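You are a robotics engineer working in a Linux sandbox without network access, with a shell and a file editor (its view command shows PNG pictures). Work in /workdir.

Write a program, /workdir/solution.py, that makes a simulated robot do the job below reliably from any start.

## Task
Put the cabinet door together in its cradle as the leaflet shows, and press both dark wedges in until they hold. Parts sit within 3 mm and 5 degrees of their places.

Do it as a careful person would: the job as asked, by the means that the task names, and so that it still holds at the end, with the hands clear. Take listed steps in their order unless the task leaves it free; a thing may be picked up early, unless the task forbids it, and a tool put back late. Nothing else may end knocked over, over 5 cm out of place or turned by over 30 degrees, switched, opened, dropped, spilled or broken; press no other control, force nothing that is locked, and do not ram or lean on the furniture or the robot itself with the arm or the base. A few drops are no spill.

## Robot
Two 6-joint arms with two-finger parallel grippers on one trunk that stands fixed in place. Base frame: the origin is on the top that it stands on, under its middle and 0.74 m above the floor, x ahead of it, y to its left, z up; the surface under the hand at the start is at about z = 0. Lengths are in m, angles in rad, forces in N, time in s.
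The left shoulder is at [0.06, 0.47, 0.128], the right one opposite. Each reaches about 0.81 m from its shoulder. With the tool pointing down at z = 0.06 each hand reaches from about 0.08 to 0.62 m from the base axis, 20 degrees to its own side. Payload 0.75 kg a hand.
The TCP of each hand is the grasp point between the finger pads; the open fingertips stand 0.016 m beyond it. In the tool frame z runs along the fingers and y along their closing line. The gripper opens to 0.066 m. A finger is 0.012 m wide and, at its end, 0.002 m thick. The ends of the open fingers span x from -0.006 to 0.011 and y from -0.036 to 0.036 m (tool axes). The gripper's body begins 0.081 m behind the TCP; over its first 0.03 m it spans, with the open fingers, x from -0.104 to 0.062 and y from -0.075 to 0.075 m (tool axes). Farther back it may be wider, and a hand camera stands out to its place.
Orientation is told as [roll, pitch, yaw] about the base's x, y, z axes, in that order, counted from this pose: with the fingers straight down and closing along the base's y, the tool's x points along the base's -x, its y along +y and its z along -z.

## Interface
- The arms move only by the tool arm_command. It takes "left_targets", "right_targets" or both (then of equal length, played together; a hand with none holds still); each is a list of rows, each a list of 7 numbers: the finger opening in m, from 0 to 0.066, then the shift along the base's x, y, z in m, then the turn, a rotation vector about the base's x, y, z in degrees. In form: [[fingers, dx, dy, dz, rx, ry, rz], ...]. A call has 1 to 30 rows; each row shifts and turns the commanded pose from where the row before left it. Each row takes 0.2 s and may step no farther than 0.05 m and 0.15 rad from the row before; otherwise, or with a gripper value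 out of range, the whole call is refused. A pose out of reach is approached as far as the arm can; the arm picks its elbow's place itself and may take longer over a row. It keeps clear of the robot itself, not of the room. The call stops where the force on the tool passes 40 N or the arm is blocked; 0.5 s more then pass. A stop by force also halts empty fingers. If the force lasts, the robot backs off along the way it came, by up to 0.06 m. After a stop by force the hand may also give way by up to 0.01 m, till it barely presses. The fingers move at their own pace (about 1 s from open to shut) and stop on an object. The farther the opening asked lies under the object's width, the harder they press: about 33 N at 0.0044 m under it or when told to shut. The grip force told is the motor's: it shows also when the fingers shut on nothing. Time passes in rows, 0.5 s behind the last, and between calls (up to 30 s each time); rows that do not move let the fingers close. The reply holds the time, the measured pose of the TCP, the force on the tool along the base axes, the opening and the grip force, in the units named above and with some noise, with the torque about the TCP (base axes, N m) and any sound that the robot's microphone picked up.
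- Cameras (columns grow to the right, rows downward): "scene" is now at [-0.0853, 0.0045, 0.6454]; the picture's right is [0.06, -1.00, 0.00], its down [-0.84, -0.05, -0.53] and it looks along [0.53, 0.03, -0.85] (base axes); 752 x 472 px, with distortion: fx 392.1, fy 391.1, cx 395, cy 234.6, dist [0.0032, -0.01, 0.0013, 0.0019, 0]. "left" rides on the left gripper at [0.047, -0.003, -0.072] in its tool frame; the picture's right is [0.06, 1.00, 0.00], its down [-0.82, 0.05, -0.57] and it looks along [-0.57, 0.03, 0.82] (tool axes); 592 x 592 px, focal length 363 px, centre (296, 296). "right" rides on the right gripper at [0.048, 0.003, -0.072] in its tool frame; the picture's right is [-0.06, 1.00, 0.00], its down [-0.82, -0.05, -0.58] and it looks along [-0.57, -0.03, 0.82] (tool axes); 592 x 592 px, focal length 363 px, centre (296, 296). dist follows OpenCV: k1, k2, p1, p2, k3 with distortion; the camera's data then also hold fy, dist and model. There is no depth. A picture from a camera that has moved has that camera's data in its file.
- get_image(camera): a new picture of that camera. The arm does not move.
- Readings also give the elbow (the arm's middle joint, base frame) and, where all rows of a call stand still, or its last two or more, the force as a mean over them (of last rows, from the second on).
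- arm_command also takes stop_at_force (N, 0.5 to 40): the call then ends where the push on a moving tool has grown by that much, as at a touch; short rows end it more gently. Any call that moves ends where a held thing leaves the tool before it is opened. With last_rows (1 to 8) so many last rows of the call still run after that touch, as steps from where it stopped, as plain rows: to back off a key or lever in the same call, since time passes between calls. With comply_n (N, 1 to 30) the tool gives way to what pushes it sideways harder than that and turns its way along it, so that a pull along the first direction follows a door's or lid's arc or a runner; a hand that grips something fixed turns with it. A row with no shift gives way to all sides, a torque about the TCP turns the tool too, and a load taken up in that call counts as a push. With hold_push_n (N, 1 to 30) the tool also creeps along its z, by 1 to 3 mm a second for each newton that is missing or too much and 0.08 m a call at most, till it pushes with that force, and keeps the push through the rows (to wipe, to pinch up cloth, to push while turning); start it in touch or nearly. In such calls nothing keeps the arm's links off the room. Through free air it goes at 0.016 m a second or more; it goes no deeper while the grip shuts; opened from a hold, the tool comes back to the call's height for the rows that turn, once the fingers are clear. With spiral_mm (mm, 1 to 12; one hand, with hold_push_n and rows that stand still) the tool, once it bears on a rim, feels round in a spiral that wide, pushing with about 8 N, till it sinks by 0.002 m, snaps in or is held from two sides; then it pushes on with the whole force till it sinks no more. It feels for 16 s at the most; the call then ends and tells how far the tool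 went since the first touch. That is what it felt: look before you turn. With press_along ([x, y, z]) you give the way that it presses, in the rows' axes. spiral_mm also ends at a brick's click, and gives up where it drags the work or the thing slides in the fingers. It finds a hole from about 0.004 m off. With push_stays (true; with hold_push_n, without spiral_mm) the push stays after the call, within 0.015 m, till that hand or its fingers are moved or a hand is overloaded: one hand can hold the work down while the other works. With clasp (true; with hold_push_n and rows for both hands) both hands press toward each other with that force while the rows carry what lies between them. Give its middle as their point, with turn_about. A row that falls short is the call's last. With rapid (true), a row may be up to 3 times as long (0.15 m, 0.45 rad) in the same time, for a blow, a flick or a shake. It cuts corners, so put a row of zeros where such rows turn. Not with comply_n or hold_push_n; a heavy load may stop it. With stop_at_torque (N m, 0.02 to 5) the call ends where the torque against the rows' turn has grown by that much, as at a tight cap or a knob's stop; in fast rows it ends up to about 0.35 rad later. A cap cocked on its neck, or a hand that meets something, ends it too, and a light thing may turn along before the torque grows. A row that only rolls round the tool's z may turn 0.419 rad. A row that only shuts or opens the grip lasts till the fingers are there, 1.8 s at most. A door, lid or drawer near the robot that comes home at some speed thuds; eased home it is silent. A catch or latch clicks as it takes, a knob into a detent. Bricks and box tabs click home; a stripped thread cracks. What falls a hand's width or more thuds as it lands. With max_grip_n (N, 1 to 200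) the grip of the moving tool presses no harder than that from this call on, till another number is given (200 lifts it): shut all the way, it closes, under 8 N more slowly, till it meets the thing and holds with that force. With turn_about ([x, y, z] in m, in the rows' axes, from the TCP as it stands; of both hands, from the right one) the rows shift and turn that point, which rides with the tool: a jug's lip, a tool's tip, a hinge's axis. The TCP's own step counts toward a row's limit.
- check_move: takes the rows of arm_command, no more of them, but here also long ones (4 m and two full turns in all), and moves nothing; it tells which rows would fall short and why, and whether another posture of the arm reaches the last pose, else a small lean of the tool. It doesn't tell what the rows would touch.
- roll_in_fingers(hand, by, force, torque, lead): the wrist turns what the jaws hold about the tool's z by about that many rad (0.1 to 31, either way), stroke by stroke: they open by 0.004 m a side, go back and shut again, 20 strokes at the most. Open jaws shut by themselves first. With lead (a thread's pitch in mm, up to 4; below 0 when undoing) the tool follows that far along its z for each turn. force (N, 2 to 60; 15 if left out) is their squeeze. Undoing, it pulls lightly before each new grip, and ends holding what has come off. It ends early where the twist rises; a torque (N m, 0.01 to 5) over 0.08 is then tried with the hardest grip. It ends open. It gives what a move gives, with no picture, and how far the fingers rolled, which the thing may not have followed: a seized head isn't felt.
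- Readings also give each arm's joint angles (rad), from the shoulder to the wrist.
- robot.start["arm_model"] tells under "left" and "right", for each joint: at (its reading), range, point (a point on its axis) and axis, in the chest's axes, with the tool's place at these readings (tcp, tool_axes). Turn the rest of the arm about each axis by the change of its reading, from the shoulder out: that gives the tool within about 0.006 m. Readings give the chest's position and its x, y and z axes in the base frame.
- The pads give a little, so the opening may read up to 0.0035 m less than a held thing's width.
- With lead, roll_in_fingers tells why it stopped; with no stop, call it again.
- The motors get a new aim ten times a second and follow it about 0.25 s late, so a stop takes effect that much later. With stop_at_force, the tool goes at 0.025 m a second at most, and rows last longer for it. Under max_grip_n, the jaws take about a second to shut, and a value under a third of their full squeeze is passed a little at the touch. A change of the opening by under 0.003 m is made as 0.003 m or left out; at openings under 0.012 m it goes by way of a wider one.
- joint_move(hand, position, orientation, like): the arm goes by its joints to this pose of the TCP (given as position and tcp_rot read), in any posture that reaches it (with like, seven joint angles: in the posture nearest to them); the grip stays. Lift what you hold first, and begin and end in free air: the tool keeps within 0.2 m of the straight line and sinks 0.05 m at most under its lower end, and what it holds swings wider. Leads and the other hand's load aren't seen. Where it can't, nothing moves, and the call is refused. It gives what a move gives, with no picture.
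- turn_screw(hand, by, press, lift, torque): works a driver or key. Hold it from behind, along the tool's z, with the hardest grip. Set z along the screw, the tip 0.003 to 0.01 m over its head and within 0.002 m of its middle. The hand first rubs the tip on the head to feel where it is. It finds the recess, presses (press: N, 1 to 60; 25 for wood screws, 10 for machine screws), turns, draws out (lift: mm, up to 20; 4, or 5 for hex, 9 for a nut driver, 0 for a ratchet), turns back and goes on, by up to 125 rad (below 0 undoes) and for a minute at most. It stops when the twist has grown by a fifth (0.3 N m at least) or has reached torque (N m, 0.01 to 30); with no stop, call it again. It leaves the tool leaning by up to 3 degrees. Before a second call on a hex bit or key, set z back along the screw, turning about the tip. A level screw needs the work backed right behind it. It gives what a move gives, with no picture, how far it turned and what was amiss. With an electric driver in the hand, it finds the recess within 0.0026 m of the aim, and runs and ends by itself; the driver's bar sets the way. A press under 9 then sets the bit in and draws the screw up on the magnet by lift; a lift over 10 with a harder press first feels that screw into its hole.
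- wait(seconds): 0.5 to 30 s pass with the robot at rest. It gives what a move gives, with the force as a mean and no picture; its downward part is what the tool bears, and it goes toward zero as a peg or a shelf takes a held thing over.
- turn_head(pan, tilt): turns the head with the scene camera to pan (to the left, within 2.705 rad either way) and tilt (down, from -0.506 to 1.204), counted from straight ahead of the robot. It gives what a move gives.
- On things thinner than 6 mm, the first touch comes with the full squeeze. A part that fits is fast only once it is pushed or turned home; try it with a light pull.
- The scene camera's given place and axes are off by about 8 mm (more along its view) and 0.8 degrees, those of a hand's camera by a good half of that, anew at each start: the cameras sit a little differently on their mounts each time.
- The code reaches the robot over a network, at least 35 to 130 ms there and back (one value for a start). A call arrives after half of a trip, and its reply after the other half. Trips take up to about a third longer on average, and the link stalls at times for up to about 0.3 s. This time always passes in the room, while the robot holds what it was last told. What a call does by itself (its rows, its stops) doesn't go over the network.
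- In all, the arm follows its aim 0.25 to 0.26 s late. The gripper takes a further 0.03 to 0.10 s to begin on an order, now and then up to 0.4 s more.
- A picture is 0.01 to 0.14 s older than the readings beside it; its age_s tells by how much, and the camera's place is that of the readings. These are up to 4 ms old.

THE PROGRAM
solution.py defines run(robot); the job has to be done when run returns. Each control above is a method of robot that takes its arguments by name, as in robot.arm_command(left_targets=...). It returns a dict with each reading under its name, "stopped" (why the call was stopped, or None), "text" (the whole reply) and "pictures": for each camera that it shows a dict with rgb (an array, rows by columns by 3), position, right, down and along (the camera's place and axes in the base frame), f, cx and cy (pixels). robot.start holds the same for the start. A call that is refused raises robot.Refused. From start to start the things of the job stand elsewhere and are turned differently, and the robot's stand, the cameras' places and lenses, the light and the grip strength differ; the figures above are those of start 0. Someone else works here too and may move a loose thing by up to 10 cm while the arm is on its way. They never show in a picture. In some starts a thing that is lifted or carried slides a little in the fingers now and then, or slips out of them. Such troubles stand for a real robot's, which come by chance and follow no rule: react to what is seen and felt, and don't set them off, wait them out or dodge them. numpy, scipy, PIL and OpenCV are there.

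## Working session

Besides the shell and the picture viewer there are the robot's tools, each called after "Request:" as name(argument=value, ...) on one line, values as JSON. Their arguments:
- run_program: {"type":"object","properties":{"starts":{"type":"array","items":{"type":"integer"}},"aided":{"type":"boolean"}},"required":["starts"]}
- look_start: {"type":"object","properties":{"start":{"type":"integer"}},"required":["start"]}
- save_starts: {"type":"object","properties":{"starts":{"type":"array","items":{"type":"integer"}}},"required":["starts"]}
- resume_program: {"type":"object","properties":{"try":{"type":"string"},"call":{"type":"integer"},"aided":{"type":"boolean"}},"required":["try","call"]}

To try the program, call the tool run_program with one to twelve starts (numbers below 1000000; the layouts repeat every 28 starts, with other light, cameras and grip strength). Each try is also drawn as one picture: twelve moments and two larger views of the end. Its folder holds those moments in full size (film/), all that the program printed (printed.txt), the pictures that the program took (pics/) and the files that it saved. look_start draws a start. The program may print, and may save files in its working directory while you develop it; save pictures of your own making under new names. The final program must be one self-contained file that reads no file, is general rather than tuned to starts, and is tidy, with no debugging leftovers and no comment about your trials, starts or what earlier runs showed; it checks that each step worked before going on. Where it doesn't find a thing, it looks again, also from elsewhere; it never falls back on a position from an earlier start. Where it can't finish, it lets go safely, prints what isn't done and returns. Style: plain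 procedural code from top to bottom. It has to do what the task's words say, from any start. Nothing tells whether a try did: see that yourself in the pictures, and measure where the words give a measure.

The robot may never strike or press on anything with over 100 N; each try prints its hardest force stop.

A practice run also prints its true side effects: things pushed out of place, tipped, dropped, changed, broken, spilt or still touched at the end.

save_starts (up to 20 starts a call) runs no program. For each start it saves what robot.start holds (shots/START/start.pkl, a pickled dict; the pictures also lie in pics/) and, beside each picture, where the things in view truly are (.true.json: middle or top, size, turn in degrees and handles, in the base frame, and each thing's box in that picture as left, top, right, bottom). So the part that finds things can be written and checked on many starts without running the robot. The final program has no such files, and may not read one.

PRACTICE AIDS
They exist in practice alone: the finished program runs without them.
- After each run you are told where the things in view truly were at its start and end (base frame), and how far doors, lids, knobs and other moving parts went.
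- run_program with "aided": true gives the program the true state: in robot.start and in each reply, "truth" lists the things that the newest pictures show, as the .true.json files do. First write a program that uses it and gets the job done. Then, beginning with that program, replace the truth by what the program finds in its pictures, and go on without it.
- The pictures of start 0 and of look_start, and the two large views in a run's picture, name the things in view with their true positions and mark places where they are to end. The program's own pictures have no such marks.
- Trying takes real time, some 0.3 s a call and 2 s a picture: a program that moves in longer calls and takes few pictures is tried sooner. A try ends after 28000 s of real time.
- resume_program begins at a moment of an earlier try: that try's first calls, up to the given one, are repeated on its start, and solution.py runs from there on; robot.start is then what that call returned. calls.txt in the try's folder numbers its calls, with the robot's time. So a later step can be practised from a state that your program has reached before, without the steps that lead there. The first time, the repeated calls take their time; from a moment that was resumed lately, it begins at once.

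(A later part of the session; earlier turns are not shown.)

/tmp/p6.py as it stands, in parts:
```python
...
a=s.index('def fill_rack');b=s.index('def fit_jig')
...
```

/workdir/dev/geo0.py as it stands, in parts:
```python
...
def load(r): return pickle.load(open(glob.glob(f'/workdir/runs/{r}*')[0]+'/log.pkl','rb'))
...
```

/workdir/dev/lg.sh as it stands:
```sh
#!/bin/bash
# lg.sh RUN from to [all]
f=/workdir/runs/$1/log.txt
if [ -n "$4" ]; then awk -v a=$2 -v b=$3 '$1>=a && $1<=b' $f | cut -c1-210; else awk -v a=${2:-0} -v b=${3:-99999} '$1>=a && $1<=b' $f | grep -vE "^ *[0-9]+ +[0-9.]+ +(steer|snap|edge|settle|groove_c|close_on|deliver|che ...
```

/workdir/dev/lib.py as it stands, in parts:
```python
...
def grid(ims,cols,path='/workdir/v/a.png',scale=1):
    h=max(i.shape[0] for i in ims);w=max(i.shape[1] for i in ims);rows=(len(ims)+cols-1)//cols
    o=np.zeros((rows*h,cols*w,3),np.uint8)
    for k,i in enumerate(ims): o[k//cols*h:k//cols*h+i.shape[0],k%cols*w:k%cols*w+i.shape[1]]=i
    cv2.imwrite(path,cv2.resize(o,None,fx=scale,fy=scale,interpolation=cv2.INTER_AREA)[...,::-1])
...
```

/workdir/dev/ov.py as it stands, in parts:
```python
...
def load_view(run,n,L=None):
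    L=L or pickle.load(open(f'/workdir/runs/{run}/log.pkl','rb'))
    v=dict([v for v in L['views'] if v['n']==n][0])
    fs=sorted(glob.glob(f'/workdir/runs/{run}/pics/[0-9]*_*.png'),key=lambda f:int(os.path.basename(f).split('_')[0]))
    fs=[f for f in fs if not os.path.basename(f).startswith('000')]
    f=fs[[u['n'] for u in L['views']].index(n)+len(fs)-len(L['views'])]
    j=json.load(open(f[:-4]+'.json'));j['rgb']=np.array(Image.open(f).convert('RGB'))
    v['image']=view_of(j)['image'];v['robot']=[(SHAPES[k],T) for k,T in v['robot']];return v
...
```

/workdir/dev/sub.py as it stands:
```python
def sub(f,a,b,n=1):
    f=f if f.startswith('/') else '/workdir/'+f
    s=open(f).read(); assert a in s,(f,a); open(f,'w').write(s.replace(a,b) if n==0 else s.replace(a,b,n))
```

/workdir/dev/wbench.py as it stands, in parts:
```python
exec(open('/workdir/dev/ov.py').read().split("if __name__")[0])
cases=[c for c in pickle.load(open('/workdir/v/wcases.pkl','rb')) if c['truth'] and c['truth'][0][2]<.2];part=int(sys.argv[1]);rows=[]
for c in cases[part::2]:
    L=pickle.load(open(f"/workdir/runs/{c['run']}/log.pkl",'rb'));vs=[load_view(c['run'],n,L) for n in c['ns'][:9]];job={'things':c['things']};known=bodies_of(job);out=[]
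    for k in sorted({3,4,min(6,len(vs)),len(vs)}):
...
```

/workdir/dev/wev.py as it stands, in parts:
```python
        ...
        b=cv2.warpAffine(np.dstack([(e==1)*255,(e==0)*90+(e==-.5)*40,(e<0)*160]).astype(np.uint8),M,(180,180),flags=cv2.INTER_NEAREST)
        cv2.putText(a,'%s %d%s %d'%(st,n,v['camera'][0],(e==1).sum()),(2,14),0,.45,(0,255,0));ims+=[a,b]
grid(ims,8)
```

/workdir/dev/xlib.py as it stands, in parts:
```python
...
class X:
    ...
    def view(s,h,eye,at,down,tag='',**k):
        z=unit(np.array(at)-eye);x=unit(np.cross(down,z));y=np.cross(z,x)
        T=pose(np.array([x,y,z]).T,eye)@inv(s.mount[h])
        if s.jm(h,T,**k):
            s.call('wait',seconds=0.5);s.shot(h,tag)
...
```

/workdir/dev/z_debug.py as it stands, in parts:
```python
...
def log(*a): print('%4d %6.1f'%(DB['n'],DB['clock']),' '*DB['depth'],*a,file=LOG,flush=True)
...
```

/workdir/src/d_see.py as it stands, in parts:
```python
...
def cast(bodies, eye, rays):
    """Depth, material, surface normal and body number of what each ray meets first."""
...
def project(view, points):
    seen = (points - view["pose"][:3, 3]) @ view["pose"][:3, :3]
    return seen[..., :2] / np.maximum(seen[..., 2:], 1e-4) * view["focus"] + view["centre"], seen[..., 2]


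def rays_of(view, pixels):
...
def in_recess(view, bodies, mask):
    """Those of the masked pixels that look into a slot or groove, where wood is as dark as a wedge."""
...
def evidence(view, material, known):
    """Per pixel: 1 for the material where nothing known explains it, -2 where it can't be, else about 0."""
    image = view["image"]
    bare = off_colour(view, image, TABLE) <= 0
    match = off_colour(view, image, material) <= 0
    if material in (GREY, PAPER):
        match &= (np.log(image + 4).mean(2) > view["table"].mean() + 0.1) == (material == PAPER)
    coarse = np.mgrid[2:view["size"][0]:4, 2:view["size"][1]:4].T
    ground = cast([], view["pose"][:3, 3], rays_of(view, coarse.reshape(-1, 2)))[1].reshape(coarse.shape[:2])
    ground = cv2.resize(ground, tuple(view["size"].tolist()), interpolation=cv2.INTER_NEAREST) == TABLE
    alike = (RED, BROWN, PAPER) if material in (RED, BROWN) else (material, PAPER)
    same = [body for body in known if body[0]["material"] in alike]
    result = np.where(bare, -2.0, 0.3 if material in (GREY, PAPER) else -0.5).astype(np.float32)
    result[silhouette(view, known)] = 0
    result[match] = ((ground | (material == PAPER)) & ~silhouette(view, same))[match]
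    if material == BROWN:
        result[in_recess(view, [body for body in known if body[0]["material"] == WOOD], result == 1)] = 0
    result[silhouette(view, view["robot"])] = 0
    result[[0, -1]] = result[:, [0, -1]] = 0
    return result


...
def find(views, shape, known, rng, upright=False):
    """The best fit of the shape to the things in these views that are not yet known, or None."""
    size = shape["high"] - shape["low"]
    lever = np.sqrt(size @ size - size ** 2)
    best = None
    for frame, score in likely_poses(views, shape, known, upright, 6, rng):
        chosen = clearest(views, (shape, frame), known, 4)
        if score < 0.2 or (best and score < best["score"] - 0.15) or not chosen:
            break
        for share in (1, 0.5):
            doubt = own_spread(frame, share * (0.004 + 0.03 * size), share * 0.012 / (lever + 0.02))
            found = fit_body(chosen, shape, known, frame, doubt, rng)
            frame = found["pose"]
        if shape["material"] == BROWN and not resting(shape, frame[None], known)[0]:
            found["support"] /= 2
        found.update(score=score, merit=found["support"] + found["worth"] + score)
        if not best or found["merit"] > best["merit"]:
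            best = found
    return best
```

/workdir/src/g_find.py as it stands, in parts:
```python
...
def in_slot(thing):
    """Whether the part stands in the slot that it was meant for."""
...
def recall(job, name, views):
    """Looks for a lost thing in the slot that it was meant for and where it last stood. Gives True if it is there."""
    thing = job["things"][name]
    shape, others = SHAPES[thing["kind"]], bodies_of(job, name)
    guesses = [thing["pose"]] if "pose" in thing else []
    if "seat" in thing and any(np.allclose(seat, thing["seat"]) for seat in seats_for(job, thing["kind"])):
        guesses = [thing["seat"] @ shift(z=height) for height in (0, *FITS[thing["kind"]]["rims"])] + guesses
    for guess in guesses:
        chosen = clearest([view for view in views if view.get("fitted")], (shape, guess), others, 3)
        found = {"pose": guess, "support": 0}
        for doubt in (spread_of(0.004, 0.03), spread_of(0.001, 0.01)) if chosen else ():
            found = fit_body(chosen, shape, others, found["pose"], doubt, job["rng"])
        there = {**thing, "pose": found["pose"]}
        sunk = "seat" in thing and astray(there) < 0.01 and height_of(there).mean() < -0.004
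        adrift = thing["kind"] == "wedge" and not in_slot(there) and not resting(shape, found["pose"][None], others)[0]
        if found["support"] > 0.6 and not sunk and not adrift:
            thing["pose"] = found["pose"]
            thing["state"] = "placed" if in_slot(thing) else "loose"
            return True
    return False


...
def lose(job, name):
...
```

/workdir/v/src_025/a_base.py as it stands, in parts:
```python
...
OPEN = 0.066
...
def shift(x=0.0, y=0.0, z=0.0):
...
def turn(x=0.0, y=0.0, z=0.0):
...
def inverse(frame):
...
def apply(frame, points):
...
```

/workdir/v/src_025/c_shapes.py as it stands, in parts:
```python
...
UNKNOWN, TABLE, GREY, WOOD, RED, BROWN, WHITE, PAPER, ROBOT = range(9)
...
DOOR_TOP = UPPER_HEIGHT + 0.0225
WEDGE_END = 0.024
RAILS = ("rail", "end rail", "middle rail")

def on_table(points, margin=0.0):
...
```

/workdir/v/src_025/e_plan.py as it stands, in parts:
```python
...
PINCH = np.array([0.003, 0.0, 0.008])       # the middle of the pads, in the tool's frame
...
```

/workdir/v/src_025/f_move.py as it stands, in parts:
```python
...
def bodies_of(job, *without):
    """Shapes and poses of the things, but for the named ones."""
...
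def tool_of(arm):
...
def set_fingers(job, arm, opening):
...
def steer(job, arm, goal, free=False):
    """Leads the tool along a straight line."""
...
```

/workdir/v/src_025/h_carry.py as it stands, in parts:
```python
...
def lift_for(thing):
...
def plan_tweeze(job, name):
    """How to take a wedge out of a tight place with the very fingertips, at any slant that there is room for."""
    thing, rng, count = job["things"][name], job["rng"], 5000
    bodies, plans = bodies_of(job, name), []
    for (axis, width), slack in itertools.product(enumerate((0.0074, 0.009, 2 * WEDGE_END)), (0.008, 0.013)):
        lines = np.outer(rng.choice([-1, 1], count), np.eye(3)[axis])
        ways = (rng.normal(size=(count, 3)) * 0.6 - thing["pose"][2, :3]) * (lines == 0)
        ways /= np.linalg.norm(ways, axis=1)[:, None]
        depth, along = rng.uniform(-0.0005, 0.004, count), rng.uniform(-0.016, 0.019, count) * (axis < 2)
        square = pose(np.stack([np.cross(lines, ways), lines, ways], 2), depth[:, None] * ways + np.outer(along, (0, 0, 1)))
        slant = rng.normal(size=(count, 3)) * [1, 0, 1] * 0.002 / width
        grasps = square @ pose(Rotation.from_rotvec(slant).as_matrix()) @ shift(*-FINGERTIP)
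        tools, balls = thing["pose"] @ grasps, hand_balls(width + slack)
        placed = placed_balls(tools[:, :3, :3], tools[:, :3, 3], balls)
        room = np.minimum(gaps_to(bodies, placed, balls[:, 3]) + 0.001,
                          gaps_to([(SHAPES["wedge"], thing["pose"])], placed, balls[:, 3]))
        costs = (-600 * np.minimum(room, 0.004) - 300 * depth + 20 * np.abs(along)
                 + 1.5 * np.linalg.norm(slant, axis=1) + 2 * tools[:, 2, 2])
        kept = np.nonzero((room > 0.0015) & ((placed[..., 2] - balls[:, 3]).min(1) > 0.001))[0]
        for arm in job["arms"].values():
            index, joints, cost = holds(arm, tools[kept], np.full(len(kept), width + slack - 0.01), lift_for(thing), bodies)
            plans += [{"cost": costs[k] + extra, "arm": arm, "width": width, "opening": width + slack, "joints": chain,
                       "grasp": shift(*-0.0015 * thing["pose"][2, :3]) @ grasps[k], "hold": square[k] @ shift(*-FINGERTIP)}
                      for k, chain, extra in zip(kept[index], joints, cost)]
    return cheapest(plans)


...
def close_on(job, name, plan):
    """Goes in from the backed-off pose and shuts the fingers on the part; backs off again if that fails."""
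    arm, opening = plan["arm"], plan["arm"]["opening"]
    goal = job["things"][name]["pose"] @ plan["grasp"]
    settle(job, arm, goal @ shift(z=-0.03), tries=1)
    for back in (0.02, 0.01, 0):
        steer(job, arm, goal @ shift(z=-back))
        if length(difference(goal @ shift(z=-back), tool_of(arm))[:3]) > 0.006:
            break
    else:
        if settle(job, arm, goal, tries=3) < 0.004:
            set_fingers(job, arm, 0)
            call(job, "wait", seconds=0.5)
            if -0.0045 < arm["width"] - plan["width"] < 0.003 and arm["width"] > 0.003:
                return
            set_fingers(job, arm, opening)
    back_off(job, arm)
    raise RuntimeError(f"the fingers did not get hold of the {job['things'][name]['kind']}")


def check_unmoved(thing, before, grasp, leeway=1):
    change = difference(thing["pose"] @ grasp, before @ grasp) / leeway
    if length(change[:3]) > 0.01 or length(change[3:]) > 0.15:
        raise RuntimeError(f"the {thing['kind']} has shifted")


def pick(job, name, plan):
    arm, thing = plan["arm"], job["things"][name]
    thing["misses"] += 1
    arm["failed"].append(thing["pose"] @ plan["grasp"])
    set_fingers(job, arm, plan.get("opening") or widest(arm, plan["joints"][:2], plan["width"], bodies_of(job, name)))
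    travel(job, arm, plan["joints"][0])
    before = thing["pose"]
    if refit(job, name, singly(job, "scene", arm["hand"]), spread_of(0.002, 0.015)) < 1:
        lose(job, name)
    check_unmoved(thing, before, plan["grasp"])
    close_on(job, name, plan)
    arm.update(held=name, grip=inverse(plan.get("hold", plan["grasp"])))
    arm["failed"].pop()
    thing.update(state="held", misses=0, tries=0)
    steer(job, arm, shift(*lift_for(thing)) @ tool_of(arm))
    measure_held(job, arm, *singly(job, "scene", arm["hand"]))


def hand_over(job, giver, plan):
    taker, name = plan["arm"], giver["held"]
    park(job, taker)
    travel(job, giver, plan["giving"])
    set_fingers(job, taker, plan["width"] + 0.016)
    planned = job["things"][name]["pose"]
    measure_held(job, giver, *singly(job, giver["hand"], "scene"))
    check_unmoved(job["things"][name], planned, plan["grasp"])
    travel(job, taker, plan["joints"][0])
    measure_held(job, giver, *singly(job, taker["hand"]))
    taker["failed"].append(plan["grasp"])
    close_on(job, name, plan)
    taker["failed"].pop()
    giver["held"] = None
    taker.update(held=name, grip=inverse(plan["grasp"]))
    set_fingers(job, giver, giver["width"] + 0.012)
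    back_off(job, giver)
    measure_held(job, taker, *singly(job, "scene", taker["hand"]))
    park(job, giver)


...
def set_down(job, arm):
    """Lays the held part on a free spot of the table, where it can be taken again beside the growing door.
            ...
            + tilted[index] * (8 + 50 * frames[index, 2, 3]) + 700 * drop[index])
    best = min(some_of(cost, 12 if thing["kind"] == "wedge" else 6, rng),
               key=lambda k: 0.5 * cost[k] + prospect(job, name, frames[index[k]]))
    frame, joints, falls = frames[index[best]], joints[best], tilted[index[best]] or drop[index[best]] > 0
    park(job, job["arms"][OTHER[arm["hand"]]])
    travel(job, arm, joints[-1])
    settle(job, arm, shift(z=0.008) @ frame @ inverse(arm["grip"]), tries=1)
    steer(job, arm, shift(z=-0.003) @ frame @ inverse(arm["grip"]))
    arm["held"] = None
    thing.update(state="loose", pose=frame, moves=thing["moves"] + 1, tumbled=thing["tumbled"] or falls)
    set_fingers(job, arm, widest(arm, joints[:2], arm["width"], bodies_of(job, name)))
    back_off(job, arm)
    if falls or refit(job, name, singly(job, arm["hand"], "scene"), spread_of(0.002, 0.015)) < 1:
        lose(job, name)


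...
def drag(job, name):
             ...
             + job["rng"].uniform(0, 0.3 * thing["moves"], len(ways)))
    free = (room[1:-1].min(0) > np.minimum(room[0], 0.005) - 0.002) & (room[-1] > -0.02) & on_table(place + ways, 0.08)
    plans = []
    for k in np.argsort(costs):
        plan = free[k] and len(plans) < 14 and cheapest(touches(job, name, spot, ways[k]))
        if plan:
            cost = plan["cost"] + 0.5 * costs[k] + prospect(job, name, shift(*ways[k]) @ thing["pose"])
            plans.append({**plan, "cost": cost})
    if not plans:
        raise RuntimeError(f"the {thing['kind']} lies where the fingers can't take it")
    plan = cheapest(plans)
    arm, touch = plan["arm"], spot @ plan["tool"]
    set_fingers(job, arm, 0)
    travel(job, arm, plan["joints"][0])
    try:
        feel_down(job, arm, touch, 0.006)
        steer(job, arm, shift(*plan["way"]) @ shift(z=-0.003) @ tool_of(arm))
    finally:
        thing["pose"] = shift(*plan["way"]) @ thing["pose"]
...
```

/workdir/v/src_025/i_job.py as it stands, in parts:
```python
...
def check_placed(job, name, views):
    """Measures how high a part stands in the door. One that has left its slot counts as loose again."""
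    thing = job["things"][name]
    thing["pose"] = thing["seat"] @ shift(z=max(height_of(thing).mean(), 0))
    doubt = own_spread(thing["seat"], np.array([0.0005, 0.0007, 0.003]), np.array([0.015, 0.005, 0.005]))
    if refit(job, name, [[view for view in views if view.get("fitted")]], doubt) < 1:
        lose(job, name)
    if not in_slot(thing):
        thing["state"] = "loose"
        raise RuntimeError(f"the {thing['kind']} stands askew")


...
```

View /workdir/v/a.png

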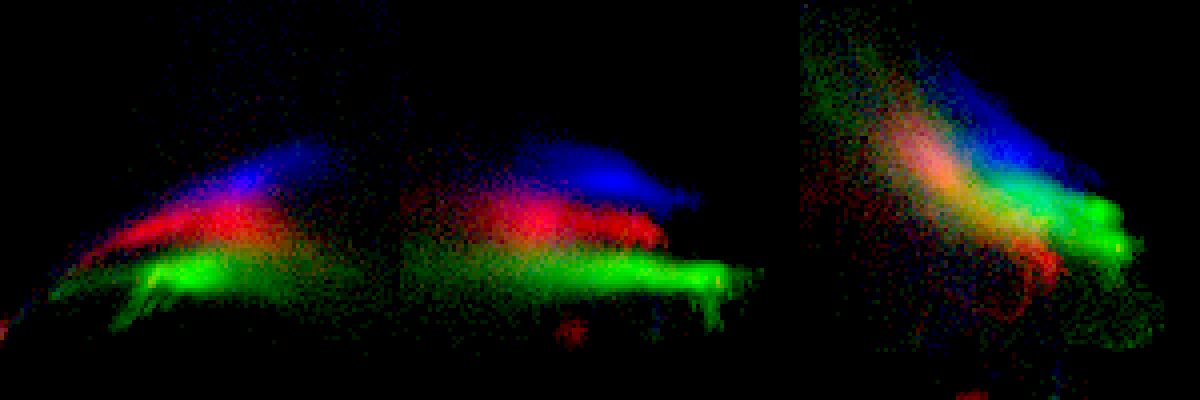

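```bash
cd /workdir; export OMP_NUM_THREADS=1 OPENBLAS_NUM_THREADS=1; cp -r src v/src_026pre; (python dev/wbench.py 0 > v/wb0.txt & python dev/wbench.py 1 > v/wb1.txt; wait); cat v/wb0.txt v/wb1.txt | sort > v/wb_old.txt; cat v/wb_old.txt
python - <<'E'
exec(open('dev/sub.py').read())
sub('src/d_see.py','''    if material in (GREY, PAPER):
        match &= (np.log(image + 4).mean(2) > view["table"].mean() + 0.1) == (material == PAPER)
''','''    light = np.log(image + 4).mean(2) - view["table"].mean()
    if material in (GREY, PAPER):
        match &= (light > 0.1) == (material == PAPER)
    if material == BROWN:
        match = cv2.morphologyEx(np.uint8(match & (light > -1.8) & (light < 0.05)), cv2.MORPH_OPEN, np.ones((3, 3))) > 0
''')
E
cat > dev/wfull.py <<'E'
exec(open('/workdir/dev/ov.py').read().split("if __name__")[0])
cases=[c for c in pickle.load(open('/workdir/v/wcases.pkl','rb')) if c['truth'] and c['truth'][0][2]<.2];ims=[]
for spec in sys.argv[1:]:
    st,i,k=spec.split(',');c=[c for c in cases if c['run'].endswith(st)][int(i)]
    L=pickle.load(open(f"/workdir/runs/{c['run']}/log.pkl",'rb'));known=bodies_of({'things':c['things']})
    for n in c['ns'][:int(k)]:
        v=load_view(c['run'],n,L);e=evidence(v,BROWN,known);a=np.clip(v['image'],0,255).astype(np.uint8);a[e==1]=(0,255,0)
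        for p in c['truth']:
            cc,d=project(v,p)
            if d>0: cv2.circle(a,tuple(np.clip(cc,-999,1999).astype(int).tolist()),25,(0,0,255),1)
        cv2.putText(a,'%s %d%s %d'%(st,n,v['camera'][0],(e==1).sum()),(2,24),0,.8,(255,255,0),2);ims.append(a[:,80:672] if v['camera']=='scene' else a)
grid(ims,4,scale=.66)
E
python dev/wfull.py 120,0,4 138,0,4 132,0,4
```

```text
120 3/3 F191:93,0,0 | 3/4 F224:91,14,19 | 4/6 F234:88,13,39 | 5/7 F608:84,23,40
125 3/3 F80:92,37,55 | 4/4 F102:95,41,85 | 5/6 F81:94,81,59 | 6/7 F80:88,36,74
126 3/3 N14:99,50,55 | 4/4 T1:95,81,61 | 6/6 T1:92,87,101 | 7/7 T1:100,86,114
130 3/3 - | 4/4 T0:101,81,76 | 4/6 T1:96,68,89 | 6/8 T0:106,86,103
130 3/3 F104:84,24,31 | 4/4 T1:84,92,47 | 6/6 T0:96,86,91
130 3/3 F372:85,0,26 | 4/4 T0:99,63,87 | 6/6 T2:103,76,163
131 1/3 T4:84,49,36 | 1/4 T1:82,91,32 | 3/6 T1:102,90,145 | 6/9 T1:110,73,171
131 3/3 T1:103,88,65 | 4/4 T1:98,90,84
132 1/3 T3:79,64,33 | 1/4 F404:85,74,40 | 2/5 F404:80,60,50
132 3/3 T1:102,83,60 | 4/4 T1:107,88,83 | 4/6 T2:100,87,87 | 5/9 T1:101,89,95
133 3/3 T1:103,77,72 | 4/4 T1:107,87,59 | 4/6 T1:105,86,104 | 5/9 T0:103,80,62
133 3/3 T1:113,90,59 | 4/4 T1:108,82,104
134 3/3 N12:92,58,49 | 4/4 T2:89,70,50 | 6/6 T1:93,94,123
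134 3/3 T0:107,91,71 | 4/4 T0:108,87,84 | 6/6 T1:113,89,175
135 3/3 - | 4/4 T1:91,71,99 | 5/6 F697:87,32,28 | 5/9 F546:92,0,0
135 3/3 F535:91,0,0 | 4/4 F531:84,0,0 | 5/6 F543:86,44,24 | 6/9 F690:80,13,28
136 3/3 T1:108,94,66 | 4/4 T1:110,91,76 | 5/6 T0:109,95,115
136 3/3 T1:98,81,54 | 4/4 T0:97,74,66
137 3/3 T0:80,79,67 | 4/4 T0:74,55,86 | 6/6 T1:92,75,147
137 3/3 T2:108,60,64 | 4/4 T1:106,81,82
138 3/3 F148:96,59,14 | 4/4 F223:97,40,49 | 6/6 F225:87,30,125
138 3/3 T3:96,86,84 | 4/4 T2:86,85,86 | 5/6 T1:96,86,71
139 3/3 T0:98,88,61 | 4/4 T1:100,83,81 | 6/6 T0:102,95,174
140 3/3 T2:97,75,54 | 4/4 T5:91,76,118
141 3/3 T2:92,80,90 | 4/4 T1:87,76,92 | 6/6 T0:94,88,118
```

View /workdir/v/a.png

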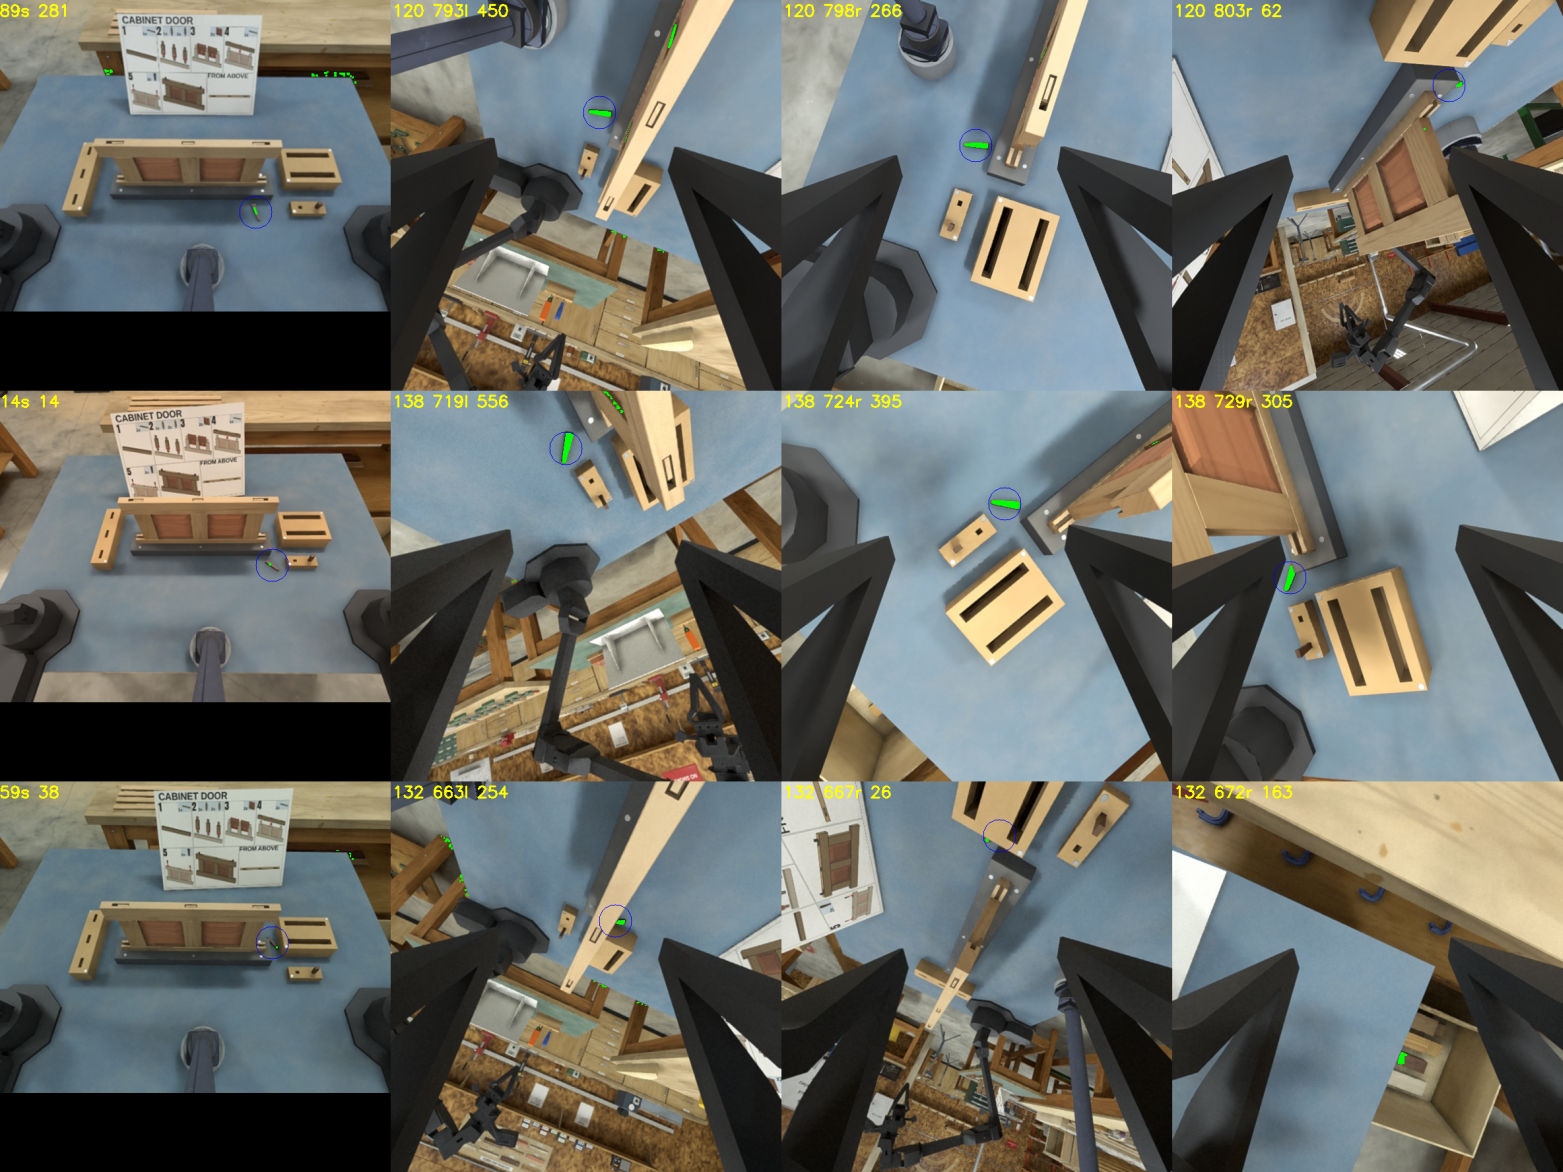

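```bash
cd /workdir; export OMP_NUM_THREADS=1 OPENBLAS_NUM_THREADS=1; python - <<'E'
exec(open('dev/sub.py').read())
sub('src/d_see.py','''    if material == BROWN:
        match = cv2.morphologyEx(np.uint8(match & (light > -1.8) & (light < 0.05)), cv2.MORPH_OPEN, np.ones((3, 3))) > 0
    coarse = np.mgrid[2:view["size"][0]:4, 2:view["size"][1]:4].T
    ground = cast([], view["pose"][:3, 3], rays_of(view, coarse.reshape(-1, 2)))[1].reshape(coarse.shape[:2])
    ground = cv2.resize(ground, tuple(view["size"].tolist()), interpolation=cv2.INTER_NEAREST) == TABLE
''','''    coarse = np.mgrid[2:view["size"][0]:4, 2:view["size"][1]:4].T
    eye, rays = view["pose"][:3, 3], rays_of(view, coarse.reshape(-1, 2))
    ground = on_table(eye - rays * eye[2] / np.minimum(rays[:, 2:], -1e-6), 0.04 * (material == BROWN))
    ground = cv2.resize(np.uint8(ground).reshape(coarse.shape[:2]), image.shape[1::-1], interpolation=cv2.INTER_NEAREST) > 0
''')
sub('src/d_see.py','''    if material == BROWN:
        result[in_recess(view, [body for body in known if body[0]["material"] == WOOD], result == 1)] = 0
''','''    if material == BROWN:
        patches = cv2.morphologyEx(np.uint8((result == 1) & (light > -1.8) & (light < 0.05)), cv2.MORPH_OPEN, np.ones((3, 3)))
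        result[match & (cv2.dilate(patches, np.ones((3, 3))) == 0)] = 0
        result[in_recess(view, [body for body in known if body[0]["material"] == WOOD], result == 1)] = 0
''')
E
(python dev/wbench.py 0 > v/wb0.txt & python dev/wbench.py 1 > v/wb1.txt; wait); cat v/wb0.txt v/wb1.txt | sort
```

```text
120 3/3 T2:92,88,85 | 3/4 T1:93,88,91 | 4/6 T1:94,87,79 | 5/7 T1:86,89,87
125 3/3 F81:89,77,44 | 4/4 F79:93,78,60 | 5/6 F81:93,83,61 | 6/7 F81:89,82,64
126 3/3 N13:96,54,45 | 4/4 T1:95,81,61 | 6/6 T9:95,52,96 | 7/7 T1:93,85,114
130 3/3 T0:108,80,84 | 4/4 T0:107,78,82 | 4/6 T0:100,80,91 | 6/8 T0:104,85,102
130 3/3 T1:81,86,40 | 4/4 T1:81,90,47 | 6/6 T0:92,86,90
130 3/3 T1:98,94,65 | 4/4 T0:99,94,85 | 6/6 T1:106,96,141
131 1/3 T3:93,48,30 | 1/4 T3:88,55,26 | 3/6 T1:95,90,145 | 6/9 T1:109,73,172
131 3/3 T1:103,88,65 | 4/4 T1:99,88,98
132 1/3 T3:60,63,35 | 1/4 T3:52,63,35 | 2/5 T3:61,62,55
132 3/3 T1:104,84,70 | 4/4 T1:105,90,98 | 4/6 T1:101,83,72 | 5/9 T1:101,88,77
133 3/3 T1:109,84,48 | 4/4 T1:107,87,59 | 4/6 T1:104,87,59 | 5/9 T1:102,83,62
133 3/3 T1:111,89,59 | 4/4 T1:113,87,102
134 3/3 N14:106,48,51 | 4/4 N13:101,46,51 | 6/6 T1:92,94,123
134 3/3 T0:108,91,71 | 4/4 T1:106,81,95 | 6/6 T1:111,93,175
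135 3/3 F520:93,0,0 | 4/4 T1:89,86,67 | 5/6 F557:85,16,28 | 6/9 F528:80,28,22
135 3/3 T1:90,89,51 | 4/4 T0:97,83,74 | 5/6 T0:87,84,73 | 5/9 F527:80,29,18
136 3/3 T0:102,73,56 | 4/4 N22:99,61,91
136 3/3 T1:109,94,64 | 4/4 T1:107,94,77 | 5/6 T0:109,95,113
137 3/3 N23:80,58,49 | 4/4 T0:65,75,76 | 6/6 T0:88,80,134
137 3/3 T1:103,76,65 | 4/4 T1:106,76,76
138 3/3 T0:92,89,86 | 4/4 T0:99,88,109 | 6/6 T1:89,89,111
138 3/3 T3:98,78,75 | 4/4 T3:93,84,108 | 5/6 T0:93,88,70
139 3/3 T1:96,85,65 | 4/4 T1:92,85,78 | 6/6 T0:101,95,174
140 3/3 T1:93,87,50 | 4/4 T1:90,81,75
141 3/3 T1:89,77,84 | 4/4 T1:82,75,102 | 6/6 T0:92,88,118
```

```bash
cd /workdir; export OMP_NUM_THREADS=1 OPENBLAS_NUM_THREADS=1; grep -h STOPPED runs/02[2-5]_start*/log.txt | cut -c1-160; grep -l STOPPED runs/02[2-5]_start*/log.txt; a=$(grep STOPPED runs/025_start141/log.txt | head -1 | awk '{print $1}'); dev/lg.sh 025_start141 $((a-14)) $((a+22)) a | cut -c1-180; python dev/wfull.py 135,0,4 135,1,8
```

```text
 604  698.3  STOPPED joint_move stopped (right hand): the held thing left the tool; the commanded pose is now the measured one
 271  320.8    STOPPED arm_command stopped in row 7 (left hand): the held thing left the tool; the commanded pose is now the measured one
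 772  880.5    STOPPED joint_move stopped (right hand): the held thing left the tool; the commanded pose is now the measured one
1053 1237.2    STOPPED arm_command stopped in row 7 (right hand): the force on the tool passed its limit at 53 N (the readings are from after the stop); the com
 887 1026.4    STOPPED arm_command stopped in row 9 (right hand): the force on the tool passed its limit at 42 N (the readings are from after the stop); the com
 947 1117.1    STOPPED arm_command stopped in row 9 (right hand): the force on the tool passed its limit at 41 N (the readings are from after the stop); the com
1058 1278.5    STOPPED arm_command stopped in row 9 (right hand): the force on the tool passed its limit at 41 N (the readings are from after the stop); the com
1223 1529.9    STOPPED arm_command stopped in row 8 (right hand): the force on the tool passed its limit at 43 N (the readings are from after the stop); the com
 689  777.9   STOPPED joint_move stopped (right hand): the force on the tool passed its limit at 59 N (the readings are from after the stop); the commanded pose
 690  786.9    STOPPED joint_move stopped (right hand): the force on the tool passed its limit at 55 N (the readings are from after the stop); the commanded pos
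 691  797.3    STOPPED joint_move stopped (right hand): the force on the tool passed its limit at 47 N (the readings are from after the stop); the commanded pos
 697  814.4    STOPPED joint_move stopped (right hand): the force on the tool passed its limit at 40 N (the readings are from after the stop); the commanded pos
 499  615.0    STOPPED arm_command stopped in row 3 (right hand): the force on the tool passed its limit at 42 N (the readings are from after the stop); the com
 523  646.3    STOPPED arm_command stopped in row 3 (right hand): the force on the tool passed its limit at 40 N (the readings are from after the stop); the com
 989 1252.4      STOPPED arm_command stopped in row 2 (right hand): the held thing left the tool; the commanded pose is now the measured one
 173  211.8    STOPPED joint_move stopped (left hand): the held thing left the tool; the commanded pose is now the measured one
 209  256.1   STOPPED joint_move stopped (left hand): the held thing left the tool; the commanded pose is now the measured one
 663  737.7    STOPPED joint_move stopped (left hand): the held thing left the tool; the commanded pose is now the measured one
 696  774.6    STOPPED arm_command stopped in row 6 (left hand): the held thing left the tool; the commanded pose is now the measured one
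1121 1244.6    STOPPED joint_move stopped (right hand): the held thing left the tool; the commanded pose is now the measured one
 615  657.9    STOPPED joint_move stopped (right hand): the held thing left the tool; the commanded pose is now the measured one
 147  188.7    STOPPED arm_command stopped in row 7 (left hand): the held thing left the tool; the commanded pose is now the measured one
 924 1059.0    STOPPED joint_move stopped (right hand): the held thing left the tool; the commanded pose is now the measured one
 262  314.4    STOPPED arm_command stopped in row 6 (left hand): the held thing left the tool; the commanded pose is now the measured one
 967 1105.8    STOPPED joint_move stopped (right hand): the held thing left the tool; the commanded pose is now the measured one
1373 1585.5    STOPPED arm_command stopped in row 3 (left hand): the force on the tool passed its limit at 53 N (the readings are from after the stop); the comm
1377 1593.1    STOPPED joint_move stopped (left hand): the force on the tool passed its limit at 44 N (the readings are from after the stop); the commanded pose
1381 1596.5    STOPPED arm_command stopped in row 3 (left hand): the force on the tool passed its limit at 52 N (the readings are from after the stop); the comm
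runs/022_start111/log.txt
runs/022_start87/log.txt
runs/022_start99/log.txt
runs/023_start114/log.txt
runs/023_start118/log.txt
runs/023_start123/log.txt
runs/023_start125/log.txt
runs/024_start119/log.txt
runs/025_start130/log.txt
runs/025_start133/log.txt
runs/025_start137/log.txt
runs/025_start138/log.txt
runs/025_start141/log.txt
1361 1571.6    snap scene s0.90 n201 [0.0 -0.0 0.0|0.0 -0.0 -0.0] 
1362 1571.6    snap left s0.69 n93 [0.1 0.2 0.0|-0.0 -0.0 0.0] 
1362 1571.6    refit wedge 1 1 1361:s0.00 w0.00 n0 1362:s0.86 w0.44 n19 moved [2.0 0.4 0.2|-0.0 0.0 0.2] seat [80.8 -467.8 -209.9|-23.8 -111.9 -116.8]
1362 1571.6    close_on 
1362 1571.6     settle 
1363 1573.0      steer l [-0.0 0.2 -15.5|0.1 -0.2 0.4] miss [-0.6 -0.2 -0.5|0.1 0.4 0.3] F [0. 0. 2.]
1364 1574.0      edge [[-0.6, -0.2, -0.5]] -> [[-0.3, 0.9, -0.7]] F [ 0. -1. -0.]
1364 1574.0      -> 1.1
1365 1574.8     steer l [-1.5 -1.0 -9.1|0.2 -0.2 -0.0] miss [-0.7 0.4 0.2|-0.1 -0.2 -0.0] F [1. 1. 1.]
1366 1575.7     steer l [-1.1 -0.5 -10.0|0.1 0.2 0.0] miss [-1.1 0.5 -1.6|0.2 0.1 -0.0] F [-0. -1.  0.]
1367 1576.5     steer l [-0.7 -0.6 -8.2|-0.2 -0.1 0.0] miss [-0.8 0.1 0.6|0.2 0.1 -0.1] F [-1.  0. 10.]
1367 1576.5     settle 
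1368 1577.5      edge [[-0.8, 0.1, 0.6]] -> [[-0.9, -0.0, 0.6]] F [-1.  1. 13.]
1369 1578.5      edge [[-0.9, -0.0, 0.6]] -> [[-0.9, 0.1, 0.6]] F [-2.  1. 18.]
1370 1579.5      edge [[-0.9, 0.1, 0.6]] -> [[-0.9, 0.1, 0.6]] F [-2.  1. 18.]
1370 1579.5      -> 1.1
1372 1584.3     -> width 0.0500
1373 1585.5    STOPPED arm_command stopped in row 3 (left hand): the force on the tool passed its limit at 53 N (the readings are from after the stop); the commanded pose is now th
1373 1585.5  TROUBLE a move was stopped: stopped in row 3 (left hand): the force on the tool passed its limit at 53 N (the readings are from after the stop); the commanded pose is 
1375 1586.6  snap scene s0.91 n182 [0.0 -0.0 -0.0|-0.0 0.0 -0.0] 
1376 1586.6  snap left s0.77 n36 [0.3 -0.0 0.1|-0.0 0.0 -0.0] 
1376 1586.6  refit wedge 1 0 1375:s0.00 w0.00 n0 moved [0.0 0.0 0.0|0.0 0.0 0.0] seat [82.0 -468.5 -209.9|-21.6 -114.8 -113.5]
1376 1586.6  deliver 
1376 1586.6   hand_over to right clx ap[ 0.   1.  -0.1] pin[ 0  0 17]
1377 1593.1    STOPPED joint_move stopped (left hand): the force on the tool passed its limit at 44 N (the readings are from after the stop); the commanded pose is now the measured
1377 1593.1  TROUBLE a move was stopped: stopped (left hand): the force on the tool passed its limit at 44 N (the readings are from after the stop); the commanded pose is now the m
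1379 1594.2  snap scene s0.92 n181 [0.0 -0.0 -0.0|-0.0 0.0 0.0] 
1380 1594.2  snap left s0.60 n32 [0.3 0.1 0.1|-0.0 -0.0 -0.0] 
1380 1594.2  refit wedge 1 0 1379:s0.00 w0.00 n0 moved [0.0 0.0 0.0|0.0 0.0 0.0] seat [82.3 -468.6 -209.4|-23.0 -115.4 -112.7]
1380 1594.2  deliver 
1380 1594.2   hand_over to right clx ap[ 0.   1.  -0.1] pin[ 0  0 17]
1381 1596.5    STOPPED arm_command stopped in row 3 (left hand): the force on the tool passed its limit at 52 N (the readings are from after the stop); the commanded pose is now th
1381 1596.5  TROUBLE a move was stopped: stopped in row 3 (left hand): the force on the tool passed its limit at 52 N (the readings are from after the stop); the commanded pose is 
1381 1596.5  end
```

View /workdir/v/a.png

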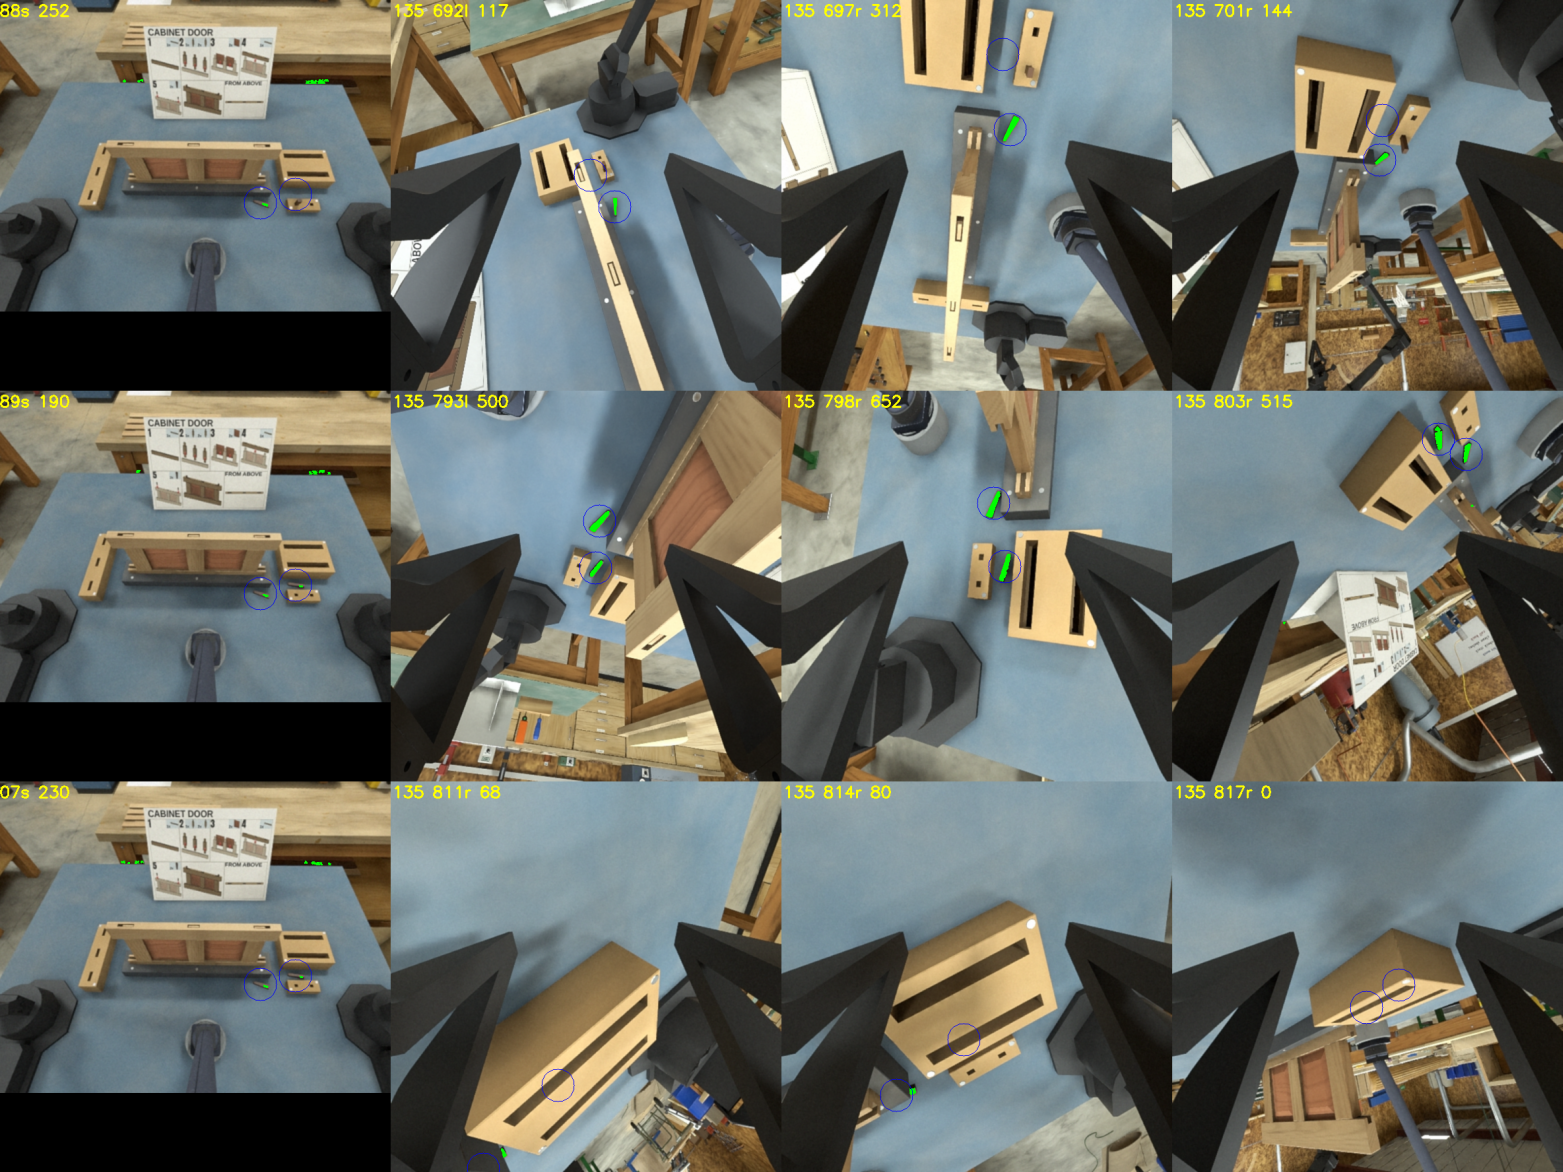

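```bash
cd /workdir; for f in runs/02[2345]_start*/log.txt; do awk '/ pick / {k=$4; c=($4=="upper")?$7:$7; c=$0; sub(/.* cl/,"cl",c); c=substr(c,1,3)} / hand_over / {c=$6} /-> width/ {printf "%s %s %.0f\n", k, c, $NF*1000}' $f; done | sort | uniq -c | awk '{printf "%s:%s:%s(%s) ", $2,$3,$4,$1}'; echo; grep -h "did not get hold" runs/02[2345]_start*/printed.txt | sort | uniq -c
```

```text
panel:clx:15(72) panel:clx:16(34) rail:clx:19(47) rail:clx:20(1) rail:cly:26(3) rail:cly:44(92) rail:cly:45(26) upper:clx:19(5) upper:clx:20(40) upper:clz:44(1) upper:clz:45(4) wedge:clx:10(2) wedge:clx:6(107) wedge:cly:10(10) wedge:cly:11(1) wedge:cly:6(1) wedge:cly:7(1) wedge:clz:47(6) wedge:clz:50(1) 
      3 Trouble: the fingers did not get hold of the rail.
     18 Trouble: the fingers did not get hold of the wedge.
      1 stop: the fingers did not get hold of the wedge
```

```bash
cd /workdir; export OMP_NUM_THREADS=1 OPENBLAS_NUM_THREADS=1; python - <<'E'
exec(open('dev/sub.py').read())
sub('src/d_see.py','0.04 * (material == BROWN))','np.array([0.09, 0.04]) * (material == BROWN))')
sub('src/d_see.py','''        if score < 0.2 or (best and score < best["score"] - 0.15) or not chosen:
            break
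''','''        if score < 0.2 or (best and best["support"] > 0.55 and score < best["score"] - 0.15) or not chosen:
            continue
''')
sub('src/h_carry.py','''            if -0.0045 < arm["width"] - plan["width"] < 0.003 and arm["width"] > 0.003:
                return
''','''            if max(plan["width"] - 0.0045, 0.003) < arm["width"] < max(plan["width"] + 0.0015, WEDGE_HEAD):
                return
''')
sub('src/c_shapes.py','WEDGE_END = 0.024\n','WEDGE_END, WEDGE_HEAD, WEDGE_THICKNESS = 0.024, 0.012, 0.0074\n')
sub('src/h_carry.py','enumerate((0.0074, 0.009, 2 * WEDGE_END))','enumerate((WEDGE_THICKNESS, 0.009, 2 * WEDGE_END))')
sub('src/h_carry.py','''def check_unmoved(''','''def feel_taper(arm):
    """Sets right how a wedge lies in the hand by the fingers' opening, which is wide only across its head."""
    at_head, across = apply(inverse(arm["grip"]), PINCH)[2] > 0, abs(arm["grip"][1, 1]) > 0.7
    wide = WEDGE_THICKNESS < arm["width"] < WEDGE_HEAD
    if wide and not at_head:
        arm["grip"] = arm["grip"] @ turn(x=np.pi)
    if wide != across and (wide or at_head):
        arm["grip"] = arm["grip"] @ turn(z=np.pi / 2)


def let_go(job, arm):
    name, arm["held"] = arm["held"], None
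    set_fingers(job, arm, arm["width"] + 0.012)
    lose(job, name)


def check_unmoved(''')
sub('src/h_carry.py','''    thing.update(state="held", misses=0, tries=0)
    steer(job, arm, shift(*lift_for(thing)) @ tool_of(arm))
    measure_held''','''    thing.update(state="held", misses=0, tries=0)
    if thing["kind"] == "wedge":
        feel_taper(arm)
    try:
        steer(job, arm, shift(*lift_for(thing)) @ tool_of(arm))
    except RuntimeError:
        if arm["held"]:
            let_go(job, arm)
        raise
    measure_held''')
sub('src/h_carry.py','''    taker.update(held=name, grip=inverse(plan["grasp"]))
''','''    taker.update(held=name, grip=inverse(plan["grasp"]))
    if job["things"][name]["kind"] == "wedge":
        feel_taper(taker)
''')
sub('src/i_job.py','''        arm["held"] = None
        set_fingers(job, arm, OPEN)
        lose(job, name)
''','''        let_go(job, arm)
''')
sub('src/i_job.py','''            pick(job, name, plan)
            return set_down(job, plan["arm"])
''','''            pick(job, name, plan)
            things[name]["tumbled"] = True
            return set_down(job, plan["arm"])
''')
sub('src/h_carry.py','''    if not plans:
        raise RuntimeError(f"the {thing['kind']} lies where''','''    if not plans:
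        thing.update(state="lost", tumbled=True)
        raise RuntimeError(f"the {thing['kind']} lies where''')
sub('src/i_job.py','''doubt) < 1:
        lose(job, name)
    if not in_slot(thing):''','''doubt) < 1:
        thing["misses"] += 1
        lose(job, name)
    if not in_slot(thing):''')
sub('src/g_find.py','''            thing["state"] = "placed" if in_slot(thing) else "loose"
''','''            puzzling = thing["kind"] == "wedge" and thing["misses"] > 1 and not thing["fast"]
            thing.update(state="placed" if in_slot(thing) and not puzzling else "loose", tumbled=thing["tumbled"] or puzzling)
''')
E
(python dev/wbench.py 0 > v/wb0.txt & python dev/wbench.py 1 > v/wb1.txt; wait); cat v/wb0.txt v/wb1.txt | sort
```

```text
120 3/3 T2:92,88,85 | 3/4 T1:93,88,91 | 4/6 T1:94,87,79 | 5/7 T1:86,89,87
125 3/3 F81:90,80,47 | 4/4 F80:91,80,61 | 5/6 F81:91,77,62 | 6/7 F78:86,75,60
126 3/3 N13:96,54,45 | 4/4 T1:95,81,61 | 6/6 T1:96,88,98 | 7/7 T1:90,86,114
130 3/3 T0:108,80,76 | 4/4 T0:107,80,89 | 4/6 T0:103,81,81 | 6/8 T0:105,85,103
130 3/3 T1:81,86,40 | 4/4 T1:81,90,47 | 6/6 T0:92,86,90
130 3/3 T1:98,94,65 | 4/4 T0:99,94,85 | 6/6 T1:106,96,141
131 1/3 T3:93,48,30 | 1/4 T3:88,55,26 | 3/6 T1:95,90,145 | 6/9 T1:109,73,172
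131 3/3 T1:103,88,65 | 4/4 T1:99,88,98
132 1/3 T3:60,63,35 | 1/4 T3:52,63,35 | 2/5 T3:61,62,55
132 3/3 T1:104,84,70 | 4/4 T1:105,90,98 | 4/6 T1:101,83,72 | 5/9 T1:101,88,77
133 3/3 T1:106,85,49 | 4/4 T1:103,87,59 | 4/6 T1:103,87,59 | 5/9 T1:102,83,62
133 3/3 T1:111,90,56 | 4/4 T1:112,88,95
134 3/3 N14:106,48,51 | 4/4 N13:101,46,51 | 6/6 T8:102,35,126
134 3/3 T0:106,89,71 | 4/4 T0:103,89,84 | 6/6 T1:112,93,175
135 3/3 T1:81,89,69 | 4/4 T1:88,86,90 | 5/6 T1:76,86,67 | 6/9 T1:74,86,90
135 3/3 T1:90,89,51 | 4/4 T0:95,83,74 | 5/6 T0:86,83,74 | 5/9 T0:83,83,74
136 3/3 T0:102,73,56 | 4/4 N22:99,61,91
136 3/3 T1:109,94,64 | 4/4 T1:107,94,77 | 5/6 T0:109,95,113
137 3/3 N23:80,58,49 | 4/4 T0:65,75,76 | 6/6 T0:88,80,134
137 3/3 T1:103,76,65 | 4/4 T1:106,76,76
138 3/3 T0:95,89,86 | 4/4 T1:97,87,108 | 6/6 T1:89,89,107
138 3/3 T3:98,78,75 | 4/4 T3:93,84,108 | 5/6 T0:93,88,70
139 3/3 T1:96,85,65 | 4/4 T1:92,85,78 | 6/6 T0:99,95,174
140 3/3 T1:93,87,50 | 4/4 T1:90,81,75
141 3/3 T2:85,80,91 | 4/4 T2:76,80,107 | 6/6 T0:87,88,118
```

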